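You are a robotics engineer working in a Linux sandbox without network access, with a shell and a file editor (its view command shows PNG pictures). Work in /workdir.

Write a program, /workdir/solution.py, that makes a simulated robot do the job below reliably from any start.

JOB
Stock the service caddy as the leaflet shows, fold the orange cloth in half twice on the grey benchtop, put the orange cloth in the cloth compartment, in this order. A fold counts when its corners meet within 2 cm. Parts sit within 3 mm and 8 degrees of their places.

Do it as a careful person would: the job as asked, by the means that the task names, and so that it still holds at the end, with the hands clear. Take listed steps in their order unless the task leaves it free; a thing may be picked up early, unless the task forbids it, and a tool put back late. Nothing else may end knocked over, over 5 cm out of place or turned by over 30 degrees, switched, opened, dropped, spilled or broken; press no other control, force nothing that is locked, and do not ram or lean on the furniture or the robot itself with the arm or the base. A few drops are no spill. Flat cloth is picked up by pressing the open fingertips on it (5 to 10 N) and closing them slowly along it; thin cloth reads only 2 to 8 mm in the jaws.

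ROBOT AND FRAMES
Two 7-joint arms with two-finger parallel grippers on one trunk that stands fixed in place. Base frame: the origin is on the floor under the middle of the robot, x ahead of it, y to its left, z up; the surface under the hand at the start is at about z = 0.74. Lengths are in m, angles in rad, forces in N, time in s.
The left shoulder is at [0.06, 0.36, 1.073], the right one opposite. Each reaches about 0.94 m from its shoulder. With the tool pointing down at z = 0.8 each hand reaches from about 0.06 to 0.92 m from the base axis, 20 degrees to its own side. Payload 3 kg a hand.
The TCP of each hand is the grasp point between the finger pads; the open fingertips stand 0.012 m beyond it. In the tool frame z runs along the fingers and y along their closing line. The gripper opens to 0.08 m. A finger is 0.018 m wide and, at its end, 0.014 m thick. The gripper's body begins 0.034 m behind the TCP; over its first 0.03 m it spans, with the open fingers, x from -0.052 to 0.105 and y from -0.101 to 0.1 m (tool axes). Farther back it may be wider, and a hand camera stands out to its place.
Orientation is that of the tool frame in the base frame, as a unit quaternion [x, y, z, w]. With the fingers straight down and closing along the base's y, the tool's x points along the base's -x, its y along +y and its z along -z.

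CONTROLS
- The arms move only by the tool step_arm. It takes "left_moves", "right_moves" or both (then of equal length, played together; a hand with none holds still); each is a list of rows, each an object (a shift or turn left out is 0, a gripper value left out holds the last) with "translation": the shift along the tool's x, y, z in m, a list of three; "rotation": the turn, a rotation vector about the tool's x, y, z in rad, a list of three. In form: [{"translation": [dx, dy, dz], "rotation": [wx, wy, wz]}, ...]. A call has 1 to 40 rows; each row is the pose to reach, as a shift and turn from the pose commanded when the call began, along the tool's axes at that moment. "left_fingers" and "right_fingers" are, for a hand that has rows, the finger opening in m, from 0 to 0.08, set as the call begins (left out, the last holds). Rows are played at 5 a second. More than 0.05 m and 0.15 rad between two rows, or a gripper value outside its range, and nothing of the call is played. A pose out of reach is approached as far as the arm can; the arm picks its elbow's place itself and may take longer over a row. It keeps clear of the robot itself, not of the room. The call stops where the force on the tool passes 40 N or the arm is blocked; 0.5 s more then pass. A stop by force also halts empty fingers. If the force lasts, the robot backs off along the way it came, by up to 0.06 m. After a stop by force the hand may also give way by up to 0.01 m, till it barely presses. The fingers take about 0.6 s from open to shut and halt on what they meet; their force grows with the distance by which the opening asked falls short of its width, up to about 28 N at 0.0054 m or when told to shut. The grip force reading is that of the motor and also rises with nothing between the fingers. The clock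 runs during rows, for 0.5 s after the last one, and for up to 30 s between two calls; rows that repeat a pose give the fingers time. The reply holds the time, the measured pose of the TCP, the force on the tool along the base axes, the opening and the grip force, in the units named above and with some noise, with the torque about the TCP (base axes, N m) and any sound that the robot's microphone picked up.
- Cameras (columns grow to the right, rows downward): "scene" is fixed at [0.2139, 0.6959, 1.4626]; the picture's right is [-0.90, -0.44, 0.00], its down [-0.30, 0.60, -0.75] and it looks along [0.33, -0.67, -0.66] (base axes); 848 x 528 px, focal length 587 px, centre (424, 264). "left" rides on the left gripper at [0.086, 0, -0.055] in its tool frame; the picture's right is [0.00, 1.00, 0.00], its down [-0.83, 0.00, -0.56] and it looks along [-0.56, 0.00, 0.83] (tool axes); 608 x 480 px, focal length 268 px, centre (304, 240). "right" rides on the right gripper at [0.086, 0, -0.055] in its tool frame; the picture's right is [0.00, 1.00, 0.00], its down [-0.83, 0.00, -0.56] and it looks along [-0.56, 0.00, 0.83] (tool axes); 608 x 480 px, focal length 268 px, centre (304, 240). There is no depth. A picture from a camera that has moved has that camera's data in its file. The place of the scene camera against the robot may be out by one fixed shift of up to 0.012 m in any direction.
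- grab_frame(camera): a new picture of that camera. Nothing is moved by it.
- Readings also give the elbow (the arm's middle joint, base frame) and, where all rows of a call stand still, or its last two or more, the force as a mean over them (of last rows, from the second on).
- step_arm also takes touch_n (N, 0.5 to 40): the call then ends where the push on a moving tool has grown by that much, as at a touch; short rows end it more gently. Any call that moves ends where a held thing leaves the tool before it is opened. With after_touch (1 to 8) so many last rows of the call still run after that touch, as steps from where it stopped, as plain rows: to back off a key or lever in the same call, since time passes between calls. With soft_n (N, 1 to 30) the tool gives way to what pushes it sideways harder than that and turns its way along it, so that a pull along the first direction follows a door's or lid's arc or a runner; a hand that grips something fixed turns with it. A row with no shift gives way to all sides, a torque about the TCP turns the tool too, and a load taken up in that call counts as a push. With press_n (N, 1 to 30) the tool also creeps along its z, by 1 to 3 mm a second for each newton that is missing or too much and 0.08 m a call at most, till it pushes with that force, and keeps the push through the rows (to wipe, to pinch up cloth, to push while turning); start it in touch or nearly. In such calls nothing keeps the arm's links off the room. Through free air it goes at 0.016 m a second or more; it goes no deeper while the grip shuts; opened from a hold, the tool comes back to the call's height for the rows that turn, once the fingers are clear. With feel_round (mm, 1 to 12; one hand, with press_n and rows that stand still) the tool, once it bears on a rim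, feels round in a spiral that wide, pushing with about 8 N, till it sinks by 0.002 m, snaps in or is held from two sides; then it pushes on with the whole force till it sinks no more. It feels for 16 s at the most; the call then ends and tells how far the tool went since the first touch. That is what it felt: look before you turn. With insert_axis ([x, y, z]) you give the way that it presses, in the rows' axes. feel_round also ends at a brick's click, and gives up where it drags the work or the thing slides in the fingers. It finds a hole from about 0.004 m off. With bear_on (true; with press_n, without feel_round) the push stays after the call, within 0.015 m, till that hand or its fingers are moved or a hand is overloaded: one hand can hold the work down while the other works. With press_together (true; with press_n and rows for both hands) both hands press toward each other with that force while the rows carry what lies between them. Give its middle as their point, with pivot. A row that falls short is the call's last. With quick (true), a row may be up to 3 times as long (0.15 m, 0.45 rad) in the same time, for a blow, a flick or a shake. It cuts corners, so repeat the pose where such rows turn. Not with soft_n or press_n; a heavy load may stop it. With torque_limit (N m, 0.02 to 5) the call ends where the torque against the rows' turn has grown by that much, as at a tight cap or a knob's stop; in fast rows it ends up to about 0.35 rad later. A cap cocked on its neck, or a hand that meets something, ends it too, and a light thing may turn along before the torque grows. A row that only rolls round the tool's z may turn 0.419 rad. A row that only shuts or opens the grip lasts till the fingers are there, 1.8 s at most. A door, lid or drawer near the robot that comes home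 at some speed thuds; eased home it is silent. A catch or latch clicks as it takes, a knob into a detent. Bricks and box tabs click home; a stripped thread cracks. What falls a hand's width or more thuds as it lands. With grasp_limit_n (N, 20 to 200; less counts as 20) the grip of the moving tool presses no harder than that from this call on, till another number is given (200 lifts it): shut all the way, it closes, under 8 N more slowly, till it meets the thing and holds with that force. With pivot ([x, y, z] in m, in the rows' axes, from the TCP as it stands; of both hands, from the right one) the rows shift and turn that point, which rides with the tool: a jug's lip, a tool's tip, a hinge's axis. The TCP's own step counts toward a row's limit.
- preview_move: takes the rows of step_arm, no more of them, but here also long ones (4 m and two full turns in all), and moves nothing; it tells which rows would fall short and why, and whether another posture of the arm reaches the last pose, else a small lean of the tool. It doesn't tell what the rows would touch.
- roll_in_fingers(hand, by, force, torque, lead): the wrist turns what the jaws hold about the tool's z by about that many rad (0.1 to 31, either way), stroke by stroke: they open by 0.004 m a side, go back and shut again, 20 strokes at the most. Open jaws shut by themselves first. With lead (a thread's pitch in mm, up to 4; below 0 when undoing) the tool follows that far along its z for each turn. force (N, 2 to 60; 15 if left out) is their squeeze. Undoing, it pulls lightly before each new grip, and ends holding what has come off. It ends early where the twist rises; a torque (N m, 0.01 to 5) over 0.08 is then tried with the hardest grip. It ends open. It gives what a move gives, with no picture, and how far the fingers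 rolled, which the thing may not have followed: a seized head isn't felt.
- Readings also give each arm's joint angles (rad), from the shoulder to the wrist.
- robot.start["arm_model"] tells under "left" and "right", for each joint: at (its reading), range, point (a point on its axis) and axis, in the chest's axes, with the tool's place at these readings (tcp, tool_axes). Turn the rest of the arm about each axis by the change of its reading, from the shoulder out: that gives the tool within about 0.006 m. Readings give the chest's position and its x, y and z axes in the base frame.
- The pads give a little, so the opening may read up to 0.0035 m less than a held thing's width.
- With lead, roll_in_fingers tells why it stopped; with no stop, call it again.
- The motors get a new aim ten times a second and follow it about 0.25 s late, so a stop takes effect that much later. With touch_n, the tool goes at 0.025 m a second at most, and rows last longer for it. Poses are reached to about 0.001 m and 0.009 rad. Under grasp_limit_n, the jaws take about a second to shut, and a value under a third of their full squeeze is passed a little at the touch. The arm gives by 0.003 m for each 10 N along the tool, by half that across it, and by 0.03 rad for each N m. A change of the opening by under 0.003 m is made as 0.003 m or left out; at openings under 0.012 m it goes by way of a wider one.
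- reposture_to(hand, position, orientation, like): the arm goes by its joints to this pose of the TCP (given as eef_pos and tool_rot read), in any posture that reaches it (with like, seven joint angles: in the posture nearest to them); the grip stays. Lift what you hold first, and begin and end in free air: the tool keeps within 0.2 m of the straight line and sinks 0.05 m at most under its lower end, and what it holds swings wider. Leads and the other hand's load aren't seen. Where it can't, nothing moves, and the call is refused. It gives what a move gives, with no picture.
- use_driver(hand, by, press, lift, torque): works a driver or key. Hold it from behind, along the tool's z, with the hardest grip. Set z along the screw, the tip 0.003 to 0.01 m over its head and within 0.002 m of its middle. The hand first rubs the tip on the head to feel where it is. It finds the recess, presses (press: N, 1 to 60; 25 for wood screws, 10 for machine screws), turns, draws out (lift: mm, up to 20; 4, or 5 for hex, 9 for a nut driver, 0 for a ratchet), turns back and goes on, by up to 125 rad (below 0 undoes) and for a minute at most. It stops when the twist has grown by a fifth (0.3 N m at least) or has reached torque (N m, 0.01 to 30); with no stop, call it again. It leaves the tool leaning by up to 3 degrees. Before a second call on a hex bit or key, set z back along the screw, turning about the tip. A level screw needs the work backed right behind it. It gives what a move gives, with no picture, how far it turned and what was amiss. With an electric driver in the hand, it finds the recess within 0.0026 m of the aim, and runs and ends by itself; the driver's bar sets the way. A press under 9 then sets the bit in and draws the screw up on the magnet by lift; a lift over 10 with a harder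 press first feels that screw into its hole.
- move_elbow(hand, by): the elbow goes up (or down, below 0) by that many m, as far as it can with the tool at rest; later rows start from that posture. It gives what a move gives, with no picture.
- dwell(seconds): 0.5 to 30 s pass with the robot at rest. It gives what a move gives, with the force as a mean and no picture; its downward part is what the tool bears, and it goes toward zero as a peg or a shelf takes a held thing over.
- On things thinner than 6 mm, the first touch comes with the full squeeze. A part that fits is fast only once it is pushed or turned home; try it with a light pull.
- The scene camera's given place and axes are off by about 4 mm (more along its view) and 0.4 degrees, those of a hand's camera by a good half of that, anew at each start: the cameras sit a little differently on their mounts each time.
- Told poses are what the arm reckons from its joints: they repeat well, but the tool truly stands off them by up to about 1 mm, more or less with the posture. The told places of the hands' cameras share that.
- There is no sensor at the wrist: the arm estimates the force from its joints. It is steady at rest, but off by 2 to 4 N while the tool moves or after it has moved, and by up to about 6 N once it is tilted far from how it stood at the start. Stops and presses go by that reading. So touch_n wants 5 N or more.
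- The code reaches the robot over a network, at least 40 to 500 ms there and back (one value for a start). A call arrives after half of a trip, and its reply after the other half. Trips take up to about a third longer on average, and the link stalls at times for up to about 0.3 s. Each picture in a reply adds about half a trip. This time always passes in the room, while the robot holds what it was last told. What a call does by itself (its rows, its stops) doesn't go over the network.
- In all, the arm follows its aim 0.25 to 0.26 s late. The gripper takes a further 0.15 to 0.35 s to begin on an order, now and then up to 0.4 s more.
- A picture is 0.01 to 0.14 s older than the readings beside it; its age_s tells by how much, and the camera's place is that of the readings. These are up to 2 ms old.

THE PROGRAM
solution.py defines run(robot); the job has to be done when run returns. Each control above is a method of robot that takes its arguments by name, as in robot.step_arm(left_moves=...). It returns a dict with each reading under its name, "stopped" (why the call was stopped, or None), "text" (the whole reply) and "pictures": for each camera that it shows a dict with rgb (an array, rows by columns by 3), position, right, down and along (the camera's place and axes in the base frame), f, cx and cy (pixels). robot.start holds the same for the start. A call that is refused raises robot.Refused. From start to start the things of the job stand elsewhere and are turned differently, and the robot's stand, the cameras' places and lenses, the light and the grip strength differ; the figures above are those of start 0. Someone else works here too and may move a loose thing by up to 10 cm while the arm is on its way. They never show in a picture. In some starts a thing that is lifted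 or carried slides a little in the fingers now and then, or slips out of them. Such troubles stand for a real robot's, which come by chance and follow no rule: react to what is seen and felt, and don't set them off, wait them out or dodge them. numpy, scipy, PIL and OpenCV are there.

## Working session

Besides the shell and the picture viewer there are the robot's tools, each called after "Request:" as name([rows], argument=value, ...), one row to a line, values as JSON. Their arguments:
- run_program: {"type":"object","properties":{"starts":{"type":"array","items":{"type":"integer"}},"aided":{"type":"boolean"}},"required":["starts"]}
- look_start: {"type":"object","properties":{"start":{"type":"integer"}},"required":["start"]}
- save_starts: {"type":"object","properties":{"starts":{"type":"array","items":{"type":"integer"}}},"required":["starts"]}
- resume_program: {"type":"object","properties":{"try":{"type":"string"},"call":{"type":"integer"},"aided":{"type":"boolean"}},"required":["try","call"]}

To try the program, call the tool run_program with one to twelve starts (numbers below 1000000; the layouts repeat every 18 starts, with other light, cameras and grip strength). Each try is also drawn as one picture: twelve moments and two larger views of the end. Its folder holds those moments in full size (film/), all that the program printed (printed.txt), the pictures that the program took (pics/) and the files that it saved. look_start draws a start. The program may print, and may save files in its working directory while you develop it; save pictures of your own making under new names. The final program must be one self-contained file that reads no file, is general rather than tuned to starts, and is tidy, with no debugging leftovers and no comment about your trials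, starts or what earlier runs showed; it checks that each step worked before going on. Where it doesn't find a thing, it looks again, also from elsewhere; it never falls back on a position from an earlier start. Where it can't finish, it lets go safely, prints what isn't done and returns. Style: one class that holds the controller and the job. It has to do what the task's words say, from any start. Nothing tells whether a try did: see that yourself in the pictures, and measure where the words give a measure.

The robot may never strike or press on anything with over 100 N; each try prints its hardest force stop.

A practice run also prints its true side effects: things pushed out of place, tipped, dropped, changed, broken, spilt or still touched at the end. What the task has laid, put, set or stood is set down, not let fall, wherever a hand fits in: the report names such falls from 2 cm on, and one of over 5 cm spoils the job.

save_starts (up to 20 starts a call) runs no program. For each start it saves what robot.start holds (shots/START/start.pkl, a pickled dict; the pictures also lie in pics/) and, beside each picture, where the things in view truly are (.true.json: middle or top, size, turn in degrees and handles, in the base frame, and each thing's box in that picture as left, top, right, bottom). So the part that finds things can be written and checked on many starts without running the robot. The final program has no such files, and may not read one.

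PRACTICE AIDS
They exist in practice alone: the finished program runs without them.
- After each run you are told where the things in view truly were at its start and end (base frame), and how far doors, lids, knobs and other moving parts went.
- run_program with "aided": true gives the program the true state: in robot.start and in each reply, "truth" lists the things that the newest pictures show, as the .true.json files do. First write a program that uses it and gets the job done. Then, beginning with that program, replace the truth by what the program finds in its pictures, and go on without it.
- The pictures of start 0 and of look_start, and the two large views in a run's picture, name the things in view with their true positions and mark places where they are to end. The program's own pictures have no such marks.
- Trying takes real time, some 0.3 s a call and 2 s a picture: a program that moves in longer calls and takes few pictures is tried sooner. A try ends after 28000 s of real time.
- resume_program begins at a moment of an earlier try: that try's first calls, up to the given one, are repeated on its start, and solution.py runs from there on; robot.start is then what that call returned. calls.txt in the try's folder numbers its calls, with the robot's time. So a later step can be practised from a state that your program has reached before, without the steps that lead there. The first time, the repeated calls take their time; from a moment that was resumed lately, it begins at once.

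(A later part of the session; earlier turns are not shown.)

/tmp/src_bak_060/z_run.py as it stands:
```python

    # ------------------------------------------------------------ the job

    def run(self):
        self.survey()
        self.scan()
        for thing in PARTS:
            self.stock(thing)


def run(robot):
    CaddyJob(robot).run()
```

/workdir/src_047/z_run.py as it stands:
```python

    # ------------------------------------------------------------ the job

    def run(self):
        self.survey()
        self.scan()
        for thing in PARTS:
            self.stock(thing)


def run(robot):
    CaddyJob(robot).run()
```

```bash
cd /workdir; cat src/c_see.py
```

```text
# ---------------------------------------------------------------- pictures

def project(camera, focal, points):
    local = (points - camera[:3, 3]) @ camera[:3, :3]
    return local[..., :2] / np.maximum(local[..., 2:], 0.01) * focal[0] + focal[1:]


def pixels(view, points):
    return project(view.camera, view.focal, np.asarray(points))


def ground(view, spots, z):
    """Where the lines of sight through these pixels meet the level z."""
    flat = (np.asarray(spots, float) - view.focal[1:]) / view.focal[0]
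    rays = np.concatenate([flat, np.ones_like(flat[..., :1])], -1) @ view.camera[:3, :3].T
    return view.camera[:3, 3] + rays * (z - view.camera[2, 3]) / np.minimum(rays[..., 2:], -1e-3)


def sample(image, spots):
    """Image values at the given pixels; NaN outside the picture."""
    flat = np.ascontiguousarray(spots, np.float32).reshape(-1, 2)
    grid = np.resize(flat, (len(flat) // 1024 + 1, 1024, 2))
    values = cv2.remap(image, grid, None, cv2.INTER_LINEAR, borderValue=(np.nan,) * 4)
    return values.reshape(-1, *image.shape[2:])[:len(flat)].reshape(spots.shape[:-1] + image.shape[2:])


def mean_seen(values, least=0.4):
    """The mean over the last axis without NaN; NaN where too few values are left."""
    seen = np.isfinite(values)
    mean = np.where(seen, values, 0).sum(-1) / np.maximum(seen.sum(-1), 1)
    return np.where(seen.sum(-1) > least * values.shape[-1], mean, np.nan)


def cover(view, points, margin=2):
    """A mask of the pixels that the convex hull of the points takes up."""
    mask = np.zeros(view.rgb.shape[:2], np.uint8)
    hull = cv2.convexHull(np.clip(pixels(view, points), -5000, 5000).round().astype(np.int32))
    cv2.fillConvexPoly(mask, hull, 1)
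    cv2.polylines(mask, [hull], True, 1, 2 * margin + 1)
    return mask > 0


def without(view, bodies):
    """The view with the pixels blanked that these convex bodies hide."""
    rgb = view.rgb.copy()
    for points in bodies:
        rgb[cover(view, points)] = np.nan
    return Bag(**{**vars(view), "rgb": rgb, "maps": {}})


def ramp(values, low, high):
    return np.clip((values - low) / (high - low), 0, 1)


def likeness(view, colour):
    """For each pixel, from 0 to 1, how well it has the named colour."""
    if colour not in view.maps:
        hue, saturation, value = cv2.split(cv2.cvtColor(np.nan_to_num(view.rgb), cv2.COLOR_RGB2HSV))
        if colour == "black":
            width = 2 * round(0.022 * view.focal[0] / max(0.1, view.camera[2, 3] - BENCH_HEIGHT - 0.03)) + 1
            around = cv2.morphologyEx(value, cv2.MORPH_CLOSE, np.ones((width, width))).clip(0.05, 1)
            darkest = cv2.erode(np.nan_to_num(view.rgb.max(2), nan=1), np.ones((width // 2, width // 2))) + 0.02
            fit = ramp(value / around, 0.78, 0.48) * ramp(value / darkest, 2.6, 1.6) * ramp(saturation * value, 0.14, 0.08)
        elif colour == "white":
            red, _, blue = cv2.split(np.nan_to_num(view.rgb) + 0.05)
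            fit = ramp(red / blue, 1.025, 1.055) * ramp(saturation, 0.3, 0.15) * ramp(value, 0.4, 0.6)
        else:
            middle, tolerance, least = COLOURS[colour]
            fit = ramp(np.abs(wrap(hue, middle, 360) - middle), 1.25 * tolerance, 0.75 * tolerance)
            fit *= ramp(saturation, 0.75 * least, 1.25 * least) * ramp(value, 0.08, 0.16)
        view.maps[colour] = np.where(np.isnan(view.rgb[..., 0]), np.nan, fit).astype(np.float32)
    return view.maps[colour]


def silhouette(view, matrix, shape, pitch):
    """Points on the outline of a convex solid in a view, and the outline's direction there."""
    spots = pixels(view, carry(matrix, shape.points)).astype(np.float32)
    ring = shape.points[cv2.convexHull(spots, returnPoints=False)[:, 0]]
    return along_ring(ring, pitch, 0.0012)


def depth_inside(view, matrix, shape, points):
    """How many pixels inside a solid's outline the points of the same thing appear."""
    hull = cv2.convexHull(pixels(view, carry(matrix, shape.points)).astype(np.float32))
    return np.array([cv2.pointPolygonTest(hull, tuple(p), True) for p in pixels(view, carry(matrix, points)).tolist()])


def sees_top(thing, view, matrix):
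    return carry(np.linalg.inv(matrix), view.camera[:3, 3])[2] > thing.body.top


def part_outline(thing, view, matrix):
    points, directions = silhouette(view, matrix, thing.body, 0.002)
    if len(thing.solids) > 1:
        clear = depth_inside(view, matrix, thing.solids[1], points) < -1.5
        cap_points, cap_directions = silhouette(view, matrix, thing.solids[1], 0.002)
        shown = sees_top(thing, view, matrix) | (depth_inside(view, matrix, thing.body, cap_points) < -1.5)
        points = np.vstack([points[clear], cap_points[shown]])
        directions = np.vstack([directions[clear], cap_directions[shown]])
    return points, directions


def telling(thing, matrix):
    """The solid by whose colour a part is known: a fallen bottle may hide its cap."""
    return thing.body if lies(matrix) else thing.key


def part_probes(thing, view, matrix):
    """Points that show the part's main colour, points around it that do not, and its cap."""
    key, top = telling(thing, matrix), thing.solids[-1]
    points, directions = silhouette(view, matrix, key, 0.004)
    middle = key.points.mean(0)
    sight = carry(np.linalg.inv(matrix), view.camera[:3, 3]) - middle
    outward = unit(np.cross(directions, sight))
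    outward *= np.sign(((points - middle) * outward).sum(1, keepdims=True))
    inside = np.vstack([points - 0.002 * outward, (points[::2] + middle) / 2])
    cap = UP[None] * (top.bottom + 3 * top.top) / 4
    if top is not key and sees_top(thing, view, matrix):
        inside = inside[depth_inside(view, matrix, top, inside) < -0.5]
    elif top is key or depth_inside(view, matrix, key, cap)[0] > -1:
        cap = cap[:0]
    return inside, points + 0.003 * outward, cap


def part_scores(thing, view, matrix, shifts):
    """How well a view shows the part at the given place, moved by each of the shifts."""
    def seen(points, colour):
        return mean_seen(sample(likeness(view, colour), pixels(view, carry(matrix, points) + shifts[:, None])))

    inside, outside, cap = part_probes(thing, view, matrix)
    shown, around = [seen(points, telling(thing, matrix).colour) for points in (inside, outside)]
    score = 0.5 * shown + 0.5 * np.minimum(1, shown / LABEL_FREE) - 1.2 * around
    if len(cap):
        score *= 0.8 + 0.2 * np.nan_to_num(seen(cap, thing.solids[-1].colour), nan=0.5)
    return score


def top_sign(thing, view, matrix):
    """How clearly a view shows the lid or label where this place has it: about 1 if so, 0 if not."""
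    top, ring = thing.body.top, thing.body.ring
    if thing.round:
        normals, light, dark = unit(ring), top - LID - np.array([0.0015, 0.0025]), top - LID + np.array([0.0015, 0.0025])
    else:
        ring = lattice(np.array([-0.5, 0.5]), np.linspace(-0.3, 0.3, 7)) * thing.size
        normals, light, dark = np.sign(ring) * [1, 0], top * np.linspace(0.6, 0.82, 5), top * np.linspace(0.18, 0.4, 5)
    eye = carry(np.linalg.inv(matrix), view.camera[:3, 3]) - UP * top / 2
    ring = ring[normals @ unit(eye)[:2] > 0.3]
    spots = [pixels(view, carry(matrix, np.c_[np.repeat(ring, len(z), 0), np.tile(z, len(ring))])) for z in (light, dark)]
    if thing.round:
        plain = np.min([sample(likeness(view, thing.key.colour), s) for s in spots], axis=0) > 0.5
        contrast = np.log(np.divide(*[sample(view.rgb, s[plain]).max(1) + 0.02 for s in spots])) / 0.2
    else:
        contrast = np.log(np.divide(*[sample(view.rgb, s).min(1) + 0.05 for s in spots]))
    return np.nanmedian(contrast) if np.isfinite(contrast).sum() > 3 else 0.0


def socket_outline(*_):
    rims = [along_ring(np.c_[s.ring + p.socket, np.full(len(s.ring), SOCKET_RIM)], 0.004)
            for p in PARTS for s in [solid("white", p.size[:2 - p.round] + 2 * SOCKET_WALL, 0, 0, 0)]]
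    return np.vstack([r[0] for r in rims]), np.vstack([r[1] for r in rims])


def leaflet_outline(*_):
    (x0, z0), (x1, z1), y = LEAFLET_FOOT, LEAFLET_TOP, LEAFLET_WIDTH / 2
    return along_ring(np.array([[x0, y, z0], [x0, -y, z0], [x1, -y, z1], [x1, y, z1]]), 0.008)


def bench_outline(*_):
    """The free edges of the benchtop: the near one and the left one."""
    points, directions = along_ring(rectangle(BENCH_SIZE), 0.01)
    free = (directions[:, 0] < -0.5) | (directions[:, 1] < -0.5)
    return points[free], directions[free]


def fit_edges(views, arrange, outline, spread, reaches, bright_inside=False, start=0.0):
    """Fit an outline to the edges in the views.

    arrange(state, view) gives the camera's place and the thing's place for a state, which
    is expected within spread of 0. Blur may swell the whole outline a little. Returns the
    state and the share of the outline in sight that lies on an edge, with short sides
    counting as much as long ones.
    """
    state, swell, share = np.zeros(len(spread)) + start, 0.0, 0.0
    for reach in reaches:
        found, in_sight, weights = [], [], []
        for view in views:
            camera, matrix = arrange(state, view)
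            points, directions = outline(view, matrix)
            spots = project(camera, view.focal, carry(matrix, points))
            course = unit(project(camera, view.focal, carry(matrix, points + 1e-4 * directions)) - spots)
            normals = course[:, ::-1] * [-1, 1]
            offsets = np.arange(-reach - 0.75, reach + 0.8, 0.25)
            profile = np.sqrt(sample(view.rgb, spots[:, None] + normals[:, None] * offsets[:, None]))
            change = profile[:, :-6] - profile[:, 6:]
            strength = change.sum(2) / math.sqrt(3) if bright_inside else np.linalg.norm(change, axis=2)
            offsets = offsets[3:-3]
            clear = np.isfinite(strength).all(1)
            strength = np.nan_to_num(strength)
            peaks = (strength[:, 1:-1] >= strength[:, :-2]) & (strength[:, 1:-1] >= strength[:, 2:])
            merit = peaks * strength[:, 1:-1] * np.exp(-0.5 * (offsets[1:-1] / reach) ** 2)
            good = clear & (merit.max(1) > 0.035)
            edges = spots + normals * offsets[1:-1][merit.argmax(1), None]
            found.append((view, points[good], edges[good], normals[good]))
            weight = clear.sum() / (8 + (np.maximum(normals @ normals[clear].T, 0) ** 8).sum(1))
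            in_sight += list(weight[clear])
            weights += list(weight[good])
        if len(in_sight) < 12:
            return state, 0.0

        def misses(scaled):
            gaps = []
            for view, points, edges, normals in found:
                camera, matrix = arrange(scaled[1:] * spread, view)
                gaps.append(((project(camera, view.focal, carry(matrix, points)) - edges) * normals).sum(1))
            return np.concatenate(gaps) + 0.15 * scaled[0]

        def cost(scaled):
            gaps = misses(scaled)
            return np.r_[np.sign(gaps) * reach / 3 * np.sqrt(np.log1p((3 * gaps / reach) ** 2)), scaled]

        scaled = least_squares(cost, np.r_[swell, state / spread], max_nfev=12).x
        state, swell = scaled[1:] * spread, scaled[0]
        share = np.dot(np.abs(misses(scaled)) < 1.0, weights) / sum(in_sight)
    return state, share


def refine(views, matrix, outline, spread, reaches, bright_inside=False, axes=None):
    """The place near the given one that fits best, and the share of its outline that is met.

    spread holds the expected shift and turn along and about the given axes (else the base's).
    """
    spread = np.asarray(spread, float)
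    free = spread > 0
    pivot = place(matrix[:3, 3]) if axes is None else axes

    def moved(state):
        full = np.zeros(6)
        full[free] = state
        return pivot @ place(full[:3], full[3:]) @ np.linalg.inv(pivot) @ matrix

    state, share = fit_edges(views, lambda s, view: (view.camera, moved(s)), outline, spread[free], reaches,
                             bright_inside)
    return moved(state), share


def distinct(scored, count, apart):
    """The best few of (score, place) pairs that lie apart from each other."""
    best = []
    for _, matrix in sorted(scored, key=lambda pair: -pair[0]):
        if len(best) < count and all(np.linalg.norm(matrix[:3, 3] - other[:3, 3]) > apart for other in best):
            best.append(matrix)
    return best


def sweep(views, feature, inside, outside, origins, yaws, count=1):
    """Among level places, those where the feature is highest inside as against outside."""
    scored = []
    images = [feature(view).astype(np.float32) for view in views]
    for yaw in yaws:
        turn = place((0, 0, 0), yaw)
        contrast = np.hstack([sample(image, pixels(view, carry(turn, inside) + origins[:, None]))
                              - sample(image, pixels(view, carry(turn, outside) + origins[:, None]))
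                              for view, image in zip(views, images)])
        scores = np.nan_to_num(mean_seen(np.clip(contrast, -1, 1), 0.25), nan=-1)
        scored += [(scores[i], place(origins[i], yaw)) for i in np.argsort(-scores)[:20 * count]]
    return distinct(scored, count, 0.025)


# ---------------------------------------------------------------- the cloth's outline

def traced(mask, origin, pitch):
    """The outline of the largest patch in a map, counter-clockwise, with a point every 2 mm."""
    rings = cv2.findContours(mask.astype(np.uint8), cv2.RETR_EXTERNAL, cv2.CHAIN_APPROX_NONE)[0]
    ring = max(rings, key=cv2.contourArea, default=np.zeros((0, 1, 2)))[:, 0, ::-1] * pitch + origin
    if len(ring) < 40:
        return None
    ring = gaussian_filter1d(ring[::1 if signed_area(ring) > 0 else -1], 1.5, axis=0, mode="wrap")
    length = np.r_[0, np.cumsum(np.linalg.norm(ring - np.roll(ring, -1, 0), axis=1))]
    marks = np.arange(0, length[-1], 0.002)
    return np.stack([np.interp(marks, length[:-1], values, period=length[-1]) for values in ring.T], 1)


def cross(a, b):
    return a[..., 0] * b[..., 1] - a[..., 1] * b[..., 0]


def square_to(way):
    """The direction a quarter turn to the left of this one."""
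    return np.array([-way[1], way[0]])


def signed_area(ring):
    return cross(ring, np.roll(ring, -1, 0)).sum() / 2


def stretch_of(ring, first, last):
    return ring[np.arange(first, last + 1) % len(ring)]


def line_through(points):
    """The middle and direction of the line that fits the points, and their largest distance from it."""
    middle = points.mean(0)
    direction = np.linalg.svd(points - middle, full_matrices=False)[2][0]
    direction *= np.sign(direction @ (points[-1] - points[0]) + 1e-9)
    return middle, direction, np.abs(cross(points - middle, direction)).max()


def meeting(line, other):
    (p, d, _), (q, e, _) = line, other
    return p + d * cross(q - p, e) / cross(d, e)


def tip_hold(ring, index, inset=0.023):
    """Where to pinch a tip of the outline, and the heading across which the fingers close best."""
    inward = square_to(unit(ring[(index + 15) % len(ring)] - ring[index - 15]))
    return ring[index] + inset * inward, heading(inward)


def tips_of(ring):
    """The outline's convex corners, each as its index and its inner angle."""
    ahead, behind = [unit(np.roll(ring, -k, 0) - ring) for k in (12, -12)]
    angles = np.arctan2(cross(ahead, behind), (ahead * behind).sum(1)) % (2 * math.pi)
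    return [(i, angles[i]) for i in np.flatnonzero((angles < 2.9) & (angles == minimum_filter1d(angles, 21, mode="wrap")))]


def corner_of(ring, way):
    """The corner that is foremost this way.

    If it is square, its tip is where the edges would meet, and lack how far the cloth stays from there.
    """
    index = np.argmax(ring @ way)
    after, before = [line_through(stretch_of(ring, index + a, index + b)) for a, b in ((14, 40), (-40, -14))]
    square = cross(before[1], after[1]) > math.cos(0.3) and max(before[2], after[2]) < 0.005
    tip = meeting(before, after) if square else ring[index]
    return Bag(index=index, square=square, tip=tip, lack=np.linalg.norm(ring - tip, axis=1).min())


def tip_pairs(ring, way):
    """Pairs of tips, one of them foremost this way; first those that are likeliest to be the ends of one hem."""
    found, behind = [], (ring @ way).max() - ring @ way
    for (i, first), (j, second) in itertools.permutations(tips_of(ring), 2):
        chord, between = ring[j] - ring[i], stretch_of(ring, i, i + (j - i) % len(ring))
        length = np.linalg.norm(chord)
        if length > 0.14 and len(between) <= len(ring) / 2 + 1:
            faults = (0.7 * (max(0, first - 1.7) + max(0, second - 1.7)), 5 * abs(length - 0.27),
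                      10 * min(line_through(between)[2], 0.03), 0.4 * abs(chord[0]) / length,
                      12 * min(behind[[i, j]]), max(behind[[i, j]]))
            found.append((sum(faults), (i, j)))
    return [pair for _, pair in sorted(found)]


def near_hem(ring):
    """The near edge between its corners. It is whole if it is one hem, and neat if no corner is turned up."""
    left, right = corner_of(ring, (-1, 0.7)), corner_of(ring, (-1, -0.7))
    width = math.dist(left.tip, right.tip)
    whole = left.square and right.square and abs(width - CLOTH_SIDE) < 0.02
    return Bag(left=left, right=right, width=width, along=unit(right.tip - left.tip), whole=whole,
               neat=whole and max(left.lack, right.lack) < TUNE.lack)


def hem_holds(hem, inset):
    """Where the left and the right hand pinch the ends of a hem, so far inside it."""
    return [(corner.tip + max(inset, 0.016) * square_to(hem.along) + side * 0.016 * hem.along, heading(hem.along) + side * math.pi / 4)
            if diagonal else (corner.tip + inset * square_to(hem.along) + side * TUNE.side * hem.along, heading(hem.along))
            for corner, side, diagonal in zip((hem.left, hem.right), (1, -1), TUNE.diagonal)]


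def middle_holds(ring, hem, length):
    """Where they pinch the middles of the sides that rise from a hem; None unless these run straight for a length."""
    spots = []
    for corner, side in ((hem.left, -1), (hem.right, 1)):
        edge = stretch_of(ring, *sorted(corner.index + side * np.array([12, 86])))
        point, direction, crookedness = line_through(edge)
        in_line = ring[np.abs(cross(ring - point, direction)) < 0.012]
        if crookedness > 0.005 or np.linalg.norm(in_line - corner.tip, axis=1).max() < length:
            return None
        middle = edge[np.argmin(np.abs(np.linalg.norm(edge - corner.tip, axis=1) - CLOTH_SIDE / 2))]
        spots.append(middle + HEM_INSET * square_to(direction))
    flat = abs(math.dist(*spots) + 2 * HEM_INSET - CLOTH_SIDE) < 0.024
    return [(spot, heading(hem.along)) for spot in spots] if flat else None


def oblong_of(ring, length):
    """The outline as an oblong of this length and half the cloth's width; None if it is nothing like it.

    corners is where its sides meet, counter-clockwise from the far left, and excess by how much
    each side that begins there is too long.
    """
    box = cv2.boxPoints(cv2.minAreaRect(ring.astype(np.float32)))
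    box = box[::1 if signed_area(box) > 0 else -1]
    box = np.roll(box, -np.argmax(box.sum(1)), 0)
    ends = (ring @ unit(unit(box - np.roll(box, 1, 0)) + unit(box - np.roll(box, -1, 0))).T).argmax(0)
    tips, counts, sides = ring[ends], (np.roll(ends, -1) - ends) % len(ring), np.array([HALF, length] * 2)
    misses = np.r_[np.linalg.norm(tips - np.roll(tips, -1, 0), axis=1) - sides,
                   np.linalg.norm(tips[:2] - tips[2:], axis=1) - math.hypot(HALF, length)]
    if np.abs(misses).max() > 0.025 or signed_area(ring) < 0.93 * signed_area(tips):
        return None
    lines = [line_through(stretch_of(ring, end + 10, end + count - 10)) for end, count in zip(ends, counts)]
    corners = np.array([meeting(a, b) for a, b in zip(lines[-1:] + lines, lines)])
    return Bag(corners=corners, excess=np.linalg.norm(corners - np.roll(corners, -1, 0), axis=1) - sides,
               lack=cdist(corners, ring).min(1), crookedness=np.array([line[2] for line in lines]),
               slant=(corners[2] - corners[3]) @ unit(corners[0] - corners[3]))


def roughness(view, corners, z, margins):
    """The contrast of the strongest crease that a view shows inside an oblong, less a margin at each side."""
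    across, along = corners[1] - corners[0], corners[3] - corners[0]
    u, v = [np.arange(first, length - last, 0.001) / length for length, first, last
            in zip(np.linalg.norm([across, along], axis=1), margins[[3, 0]], margins[[1, 2]])]
    shares = lattice(u, v)
    spots = corners[0] + shares @ [across, along] + shares.prod(1, keepdims=True) * (corners[2] - corners[1] - along)
    light = np.log(sample(view.rgb, pixels(view, np.c_[spots, np.full(len(spots), z)]))[:, :2].sum(1) + 0.01)
    fine, coarse = [cv2.GaussianBlur(light.reshape(len(u), -1), (0, 0), blur) for blur in (2, 8)]
    return np.nan_to_num(np.abs(fine - coarse)).max()
```

```bash
cd /workdir; cat src/d_ctrl.py src/z_run.py
```

```text
class CaddyJob:
    """The controller of the two arms and the job that it does."""

    def __init__(self, robot):
        self.robot = robot
        self.reading = robot.start
        self.mount = {hand: np.eye(4) for hand in HANDS}
        self.grey = {}
        self.table = BENCH_HEIGHT
        self.bench = self.caddy = self.leaflet = None
        self.places, self.last_seen, self.refuted, self.barred = {}, {}, [], []
        self.mishap = False
        self.stocked = set()
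        self.held = {hand: None for hand in HANDS}
        self.heap, self.cloth_views = np.zeros((0, 3)), []
        self.chance = np.random.default_rng(0)

    # ------------------------------------------------------------ moving

    def tool(self, hand):
        turn = Rotation.from_quat(self.reading[hand + "_tool_rot"]).as_rotvec()
        return place(self.reading[hand + "_eef_pos"], turn)

    def pose(self, hand):
        return tool_pose(hand, self.tool(hand))

    def opening(self, hand):
        return self.reading[hand + "_grip_width"]

    def rows(self, hand, poses):
        back = np.linalg.inv(self.tool(hand))
        steps = [back @ tool_place(pose) for pose in poses]
        return [{"translation": m[:3, 3].tolist(), "rotation": Rotation.from_matrix(m[:3, :3]).as_rotvec().tolist()}
                for m in steps]

    def tracks(self, ways, step):
        """For each hand, poses no more than a step apart that lead through its list."""
        tracks = {hand: [self.pose(hand)] for hand in ways}
        for goals in zip(*ways.values()):
            count = max(steps_between(tracks[hand][-1], goal, step) for hand, goal in zip(ways, goals))
            for hand, goal in zip(ways, goals):
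                tracks[hand] += list(np.linspace(tracks[hand][-1], goal, count + 1)[1:])
        return {hand: track[1:] for hand, track in tracks.items()}

    def move(self, ways, step=0.04, grips=None, **options):
        """Take each hand through its list of poses, together. False if something stopped them."""
        options.update({hand + "_fingers": float(width) for hand, width in (grips or {}).items()})
        tracks, setbacks = self.tracks(ways, step), 0
        while any(tracks.values()):
            count = 20 if any(abs(t[:40][-1][3] - t[0][3]) > 2.6 for t in tracks.values()) else 40
            moves = {hand + "_moves": self.rows(hand, track[:count]) for hand, track in tracks.items()}
            self.reading = self.robot.step_arm(**moves, **options)
            short = re.search(r"out of reach.*?row (\d+)", self.reading["text"])
            if self.reading["stopped"] or short and setbacks == 3:
                return False
            if short:
                setbacks += 1
                for hand in tracks:
                    self.raise_elbow(hand)
                tracks = self.tracks({hand: track[int(short[1]):] or track[-1:] for hand, track in tracks.items()}, step)
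            else:
                tracks = {hand: track[count:] for hand, track in tracks.items()}
                if any(t and np.linalg.norm((t[0] - self.pose(hand))[:3]) > 0.048 for hand, t in tracks.items()):
                    return False
        return True

    def raise_elbow(self, hand):
        with contextlib.suppress(self.robot.Refused):
            self.reading = self.robot.move_elbow(hand=hand, by=0.2)

    def grip(self, widths, rows=5, **options):
        options.update({hand + "_fingers": float(width) for hand, width in widths.items()})
        self.reading = self.robot.step_arm(**{hand + "_moves": [{}] * rows for hand in widths}, **options)

    def near(self, hand, pose, tolerance=0.004):
        gap = self.pose(hand) - pose
        return np.linalg.norm(gap[:3]) < tolerance and np.linalg.norm(wrap(gap[3:])) < 10 * tolerance

    def room(self, points, target=None):
        """How far each point is from the leaflet, the wall and the parts other than a target."""
        gaps = [leaflet_distance(self.leaflet, points), WALL - carry(np.linalg.inv(self.bench), points)[:, 0]]
        if target is not None:
            gaps.append(caddy_distance(self.caddy, points))
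        for thing in PARTS:
            if thing.name in self.places and thing is not target:
                gaps += [solid_distance(shape, self.places[thing.name], points) for shape in thing.solids]
        return np.min(gaps, axis=0)

    def clearance(self, hand, poses, opening, target=None, lenient=False):
        """The least gap between the arm and the room over these poses; -1 if one is out of reach."""
        tips = np.vstack(fingers(opening, np.vstack([PAD, KNUCKLE])))
        if self.held[hand] is not None:
            tips = np.vstack([tips, carry(self.held[hand].matrix, self.held[hand].thing.points[::3])])
        points, radii, lowest = [], [], np.inf
        for pose in poses:
            reached, balls = arm_shape(hand, pose)
            if not reached and not lenient:
                return -1.0
            matrix = tool_place(pose)
            body = carry(matrix, HAND_BODY)
            points += [carry(matrix, tips), body, balls[:, :3]]
            radii += [np.zeros(len(tips) + len(body)), balls[:, 3]]
            lowest = min(lowest, body[:, 2].min(), (balls[:, 2] - balls[:, 3]).min())
        return min((self.room(np.vstack(points), target) - np.concatenate(radii)).min(), lowest - self.table)

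    def routes(self, hand, start, goal):
        """Lists of poses to pass between two poses, the plainest first."""
        def raised(pose, z):
            return shifted(pose, UP * max(0.0, z - pose[2]))

        def drawn_back(pose, x):
            return shifted(pose, [min(0.0, x - pose[0]), 0, 0])

        cruise = self.table + 0.095 + (self.held[hand].thing.hold if self.held[hand] else 0.005)
        for z in (cruise, cruise + 0.06):
            a, b = raised(start, z), raised(goal, z)
            yield from ([a, b], [a, np.r_[a[:3], b[3:]], b], [a, np.r_[b[:3], a[3:]], b])
            for x in self.leaflet[0, 3] - np.array([0.0, 0.06, 0.12]):
                yield [a, drawn_back(a, x), drawn_back(b, x), b]
            middle = np.array([self.leaflet[0, 3] - 0.14, SIDE[hand] * 0.06, z])
            yield [a, np.r_[middle, a[3:]], np.r_[middle, a[3], 0, 0], np.r_[middle, b[3], 0, 0], np.r_[middle, b[3:]], b]
        yield [raised(start, self.table + 0.35), raised(goal, self.table + 0.35)]

    def travel(self, hand, goal, opening=None):
        """Go to a pose in free air, round the leaflet and over everything else."""
        start, width = self.pose(hand), max(self.opening(hand), opening or 0)
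        wanted = min(0.015, self.clearance(hand, [start, goal], width, lenient=True) - 0.001)
        best, best_route = -np.inf, None
        for route in self.routes(hand, start, goal):
            corners = [start] + route + [goal]
            poses = np.vstack([np.linspace(a, b, steps_between(a, b, 0.02, 0.2) + 1)[1:]
                               for a, b in zip(corners, corners[1:])])
            gap = self.clearance(hand, poses, width, lenient=True)
            merit = min(0.0, gap - wanted) - 0.002 * sum(not arm_shape(hand, pose)[0] for pose in poses)
            if merit > best and gap > min(wanted, 0.003) - 0.002:
                best, best_route = merit, route
            if best == 0:
                break
        if best_route is None:
            return False
        arrived = self.move({hand: best_route + [goal]}, grips=None if opening is None else {hand: opening})
        if arrived and not self.near(hand, goal) and self.near(hand, goal, 0.03):
            self.move({hand: [goal, goal]})
        return self.near(hand, goal, 0.008)

    def parking(self, hand):
        return pose_at((0.38, 0.47 if hand == "left" else self.bench[1, 3] - 0.42, self.table + 0.26))

    def park(self, hand):
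        if not self.near(hand, self.parking(hand), 0.03):
            self.travel(hand, self.parking(hand))

    # ------------------------------------------------------------ looking

    def look(self, hand):
        """A picture from a hand, with the benchtop's colour as 1 and the hand itself blanked."""
        shot = self.robot.grab_frame(camera=hand)["pictures"][hand]
        told = place(shot["position"])
        told[:3, :3] = Rotation.from_matrix(np.c_[shot["right"], shot["down"], shot["along"]]).as_matrix()
        view = Bag(hand=hand, told=told, camera=told @ self.mount[hand], maps={},
                   focal=np.array([shot["f"], shot["cx"] - 0.5, shot["cy"] - 0.5]),
                   rgb=cv2.GaussianBlur(shot["rgb"].astype(np.float32), (0, 0), 0.6))
        own = [points for shape in (PAD, np.vstack([PAD[PAD[:, 2] < 0], KNUCKLE]))
               for points in fingers(self.opening(hand), shape)]
        view = without(view, [carry(self.tool(hand), points) for points in own])
        view.rgb[425:] = np.nan
        if self.bench is None:
            spots = block((0.42, -0.24, self.table), (0.55, 0.16, self.table), 0.01)
        else:
            spots = carry(self.bench, block((-0.27, -0.16, 0), (0.27, 0.4, 0), 0.01))
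            spots = spots[leaflet_distance(self.leaflet, spots) > 0.02]
        tones = sample(view.rgb, pixels(view, spots))
        tones = tones[np.isfinite(tones[:, 0])]
        tones = tones[np.ptp(tones, axis=1) < 0.3 * tones.max(1, initial=0)]
        if hand in self.grey:
            relative = tones / self.grey[hand]
            tones = tones[(np.ptp(relative, axis=1) < 0.12 * relative.max(1, initial=0)) & (relative[:, 1] > 0.5)]
        if len(tones) > 40:
            self.grey[hand] = np.median(tones, axis=0)
        view.rgb /= self.grey.get(hand, np.nanmedian(view.rgb[::8, ::8], axis=(0, 1)))
        return view

    def find_caddy(self, view, around, span, turn):
        """The caddy's place within a span and turn of the given one, and the share of its rims met."""
        points, directions = socket_outline()
        rims, holes = [(points + inset * np.cross(UP, directions))[::3] for inset in (0.0018, 0.009)]

        def light_on_dark(v):
            light = np.nan_to_num(v.rgb.mean(2), nan=1.0)
            floor = cv2.morphologyEx(light, cv2.MORPH_OPEN, np.ones((11, 11)))
            return cv2.GaussianBlur((light - floor) * ramp(floor, 0.8, 0.55), (0, 0), 1.0) + 0 * v.rgb[..., 0]

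        origins = around[:3, 3] + block((-span, -span, 0), (span, span, 0), 0.003)
        yaws = heading(around[:2, 0]) + np.linspace(-turn, turn, 2 * round(turn / 0.05) + 1)
        rough, = sweep([view], light_on_dark, rims, holes, origins, yaws)
        return refine([view], rough, socket_outline, (0.005, 0.005, 0.005, 0, 0, 0.03), (4, 3, 2), True)

    def find_leaflet(self, views):
        points, directions = leaflet_outline()
        normal = unit(np.array([-LEAFLET_TOP[1], 0, LEAFLET_TOP[0]]))
        inside, outside = [(points + inset * np.cross(normal, directions))[::2] for inset in (0.005, -0.007)]

        def paper(v):
            warmth = np.clip(6 * np.log((v.rgb[..., 0] + 0.1) / (v.rgb[..., 2] + 0.1)), -0.2, 0.4)
            light = v.rgb[..., 1].clip(0, 1.6)
            return cv2.GaussianBlur(0.2 + warmth * ramp(light, 0.5, 0.9) + 0.4 * light, (0, 0), 1.0)

        origins = lattice(np.arange(0.48, 0.9, 0.006), np.arange(-0.32, 0.15, 0.006), [self.table])
        guesses = sweep(views, paper, inside, outside, origins, np.arange(-0.12, 0.13, 0.03), 4)
        views = [Bag(**{**vars(view), "rgb": np.dstack([paper(view)] * 3)}) for view in views]
        return max((refine(views, guess, leaflet_outline, (0.01, 0.01, 0, 0, 0, 0.03), (9, 5, 3, 2), True)
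                    for guess in guesses), key=lambda fit: fit[1])

    def find_bench(self, views):
        points, directions = bench_outline()
        inward = np.cross(UP, directions)
        expected = np.r_[carry(self.caddy, [0.0875, 0.278, 0])[:2], self.table]

        def coolness(v):
            return 4 * np.log((v.rgb[..., 2] + 0.1) / (v.rgb[..., 0] + 0.1)) + v.rgb[..., 1]

        origins = expected + block((-0.1, -0.1, 0), (0.1, 0.1, 0), 0.004)
        rough, = sweep(views, coolness, points + 0.004 * inward, points - 0.004 * inward, origins,
                       [heading(self.caddy[:2, 0])])
        return refine(views, rough, bench_outline, (0.005, 0.005, 0, 0, 0, 0.01), (4, 2), True)

    def calibrate(self, hand, views, with_caddy):
        """Find how the camera sits on its mount, and with it the caddy, from views of the sockets."""
        mount, caddy, points = self.mount[hand], self.caddy, socket_outline()[0][::6]
        spread = np.r_[0.002, 0.002, 0.003, [0.002] * 3, np.array([0.005, 0.005, 0.001, 0.02]) * (with_caddy or 1e-3)]
        seen = [pixels(view, carry(self.find_caddy(view, caddy, 0.024, 0)[0], points)) for view in views]

        def arrange(state, view):
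            return (view.told @ mount @ place(state[:3], state[3:6]),
                    place(state[6:9]) @ caddy @ place((0, 0, 0), state[9]))

        def misses(scaled):
            setups = [arrange(scaled * spread, view) for view in views]
            return np.r_[np.ravel([project(camera, view.focal, carry(matrix, points)) - spots
                                   for (camera, matrix), view, spots in zip(setups, views, seen)]), scaled]

        start = least_squares(misses, np.zeros(len(spread)), loss="soft_l1").x * spread
        state, share = fit_edges(views, arrange, socket_outline, spread, (4, 3, 2, 2), True, start)
        if share > 0.55:
            self.mount[hand] = mount @ place(state[:3], state[3:6])
            self.caddy = arrange(state, views[0])[1]
            self.table = self.bench[2, 3] = self.leaflet[2, 3] = self.caddy[2, 3]
        return share

    def survey(self):
        """Find the caddy, the leaflet and the bench, and calibrate both hand cameras."""
        self.move({hand: [np.r_[self.pose(hand)[:2], 1.1, self.pose(hand)[3:]]] for hand in HANDS})
        for aside in (0, -0.07, 0.06):
            views = []
            for x, pitch in ((0.44, -0.3), (0.5, 0.4), (0.58, -0.15)):
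                self.move({hand: [pose_at((x, SIDE[hand] * 0.26 - 0.08 + aside, 1.1), 0, pitch)] for hand in HANDS})
                views += [self.look(hand) for hand in HANDS]
            self.caddy, caddy_share = self.find_caddy(views[-1], place((0.53, -0.42, self.table)), 0.2, 0.15)
            leaflet, leaflet_share = self.find_leaflet(views)
            bench, bench_share = self.find_bench(views)
            if min(caddy_share, leaflet_share, bench_share) > 0.4:
                break
        else:
            raise RuntimeError("the caddy, the leaflet or the bench cannot be made out")
        self.leaflet, self.bench, self.caddy[2, 3] = leaflet, bench, self.table
        self.park("left")
        sockets = carry(self.caddy, [0.097, 0, SOCKET_RIM])
        for hand, stands in (("right", ((0.2, 0, -0.35), (0.2, 0, 0.25), (0.19, 1.57, 0.1), (0.19, 2.3, -0.3))),
                             ("left", ((0.3, -1.1, 0.5), (0.24, -1.1, 0.5)))):
            views = []
            for distance, yaw, pitch in stands:
                poses = [viewing(sockets, distance + more, yaw, pitch) for more in np.arange(0, 0.3, 0.02)]
                pose = next((p for p in poses if self.clearance(hand, [p], 0.08) > 0.02), None)
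                if pose is not None and self.travel(hand, pose):
                    views.append(self.look(hand))
            if self.calibrate(hand, views, hand == "right") <= 0.55 and hand == "right":
                raise RuntimeError("the sockets cannot be measured")
            if hand == "right":
                self.park(hand)

    # ------------------------------------------------------------ the job

    def put_down(self, hand):
        """Lower what the hand holds onto the free benchtop, and let go of it."""
        low, high = self.free_top()
        pose = self.pose(hand)
        above = pose_at(np.r_[np.clip(pose[:2], low + 0.08, high - 0.12), max(pose[2], self.table + 0.17)], *pose[3:])
        self.move({hand: [np.r_[pose[:2], above[2:]], above]}, 0.02)
        self.move({hand: [np.r_[self.over(above, 0.004), above[3:]]]}, 0.005, touch_n=8)
        self.grip({hand: min(0.08, self.opening(hand) + 0.02)})
        self.held[hand] = None
        self.move({hand: [above]}, 0.02)

    def run(self):
        undone = [f"stock the {thing.name}" for thing in PARTS] + ["fold the cloth twice and put it in its compartment"]
        try:
            self.survey()
            self.scan()
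            for thing in PARTS:
                self.stock(thing)
                undone.pop(0)
            self.pack_cloth()
            print("The caddy is stocked and the folded cloth lies in its compartment.")
        except Exception as reason:
            print(f"Stopped: {reason}. Not done: {'; '.join(undone)}.")
        if self.bench is not None:
            for hand in HANDS:
                if self.still_held(hand) or self.holds_cloth(hand):
                    self.put_down(hand)
            for hand in HANDS:
                self.park(hand)


def run(robot):
    CaddyJob(robot).run()
```

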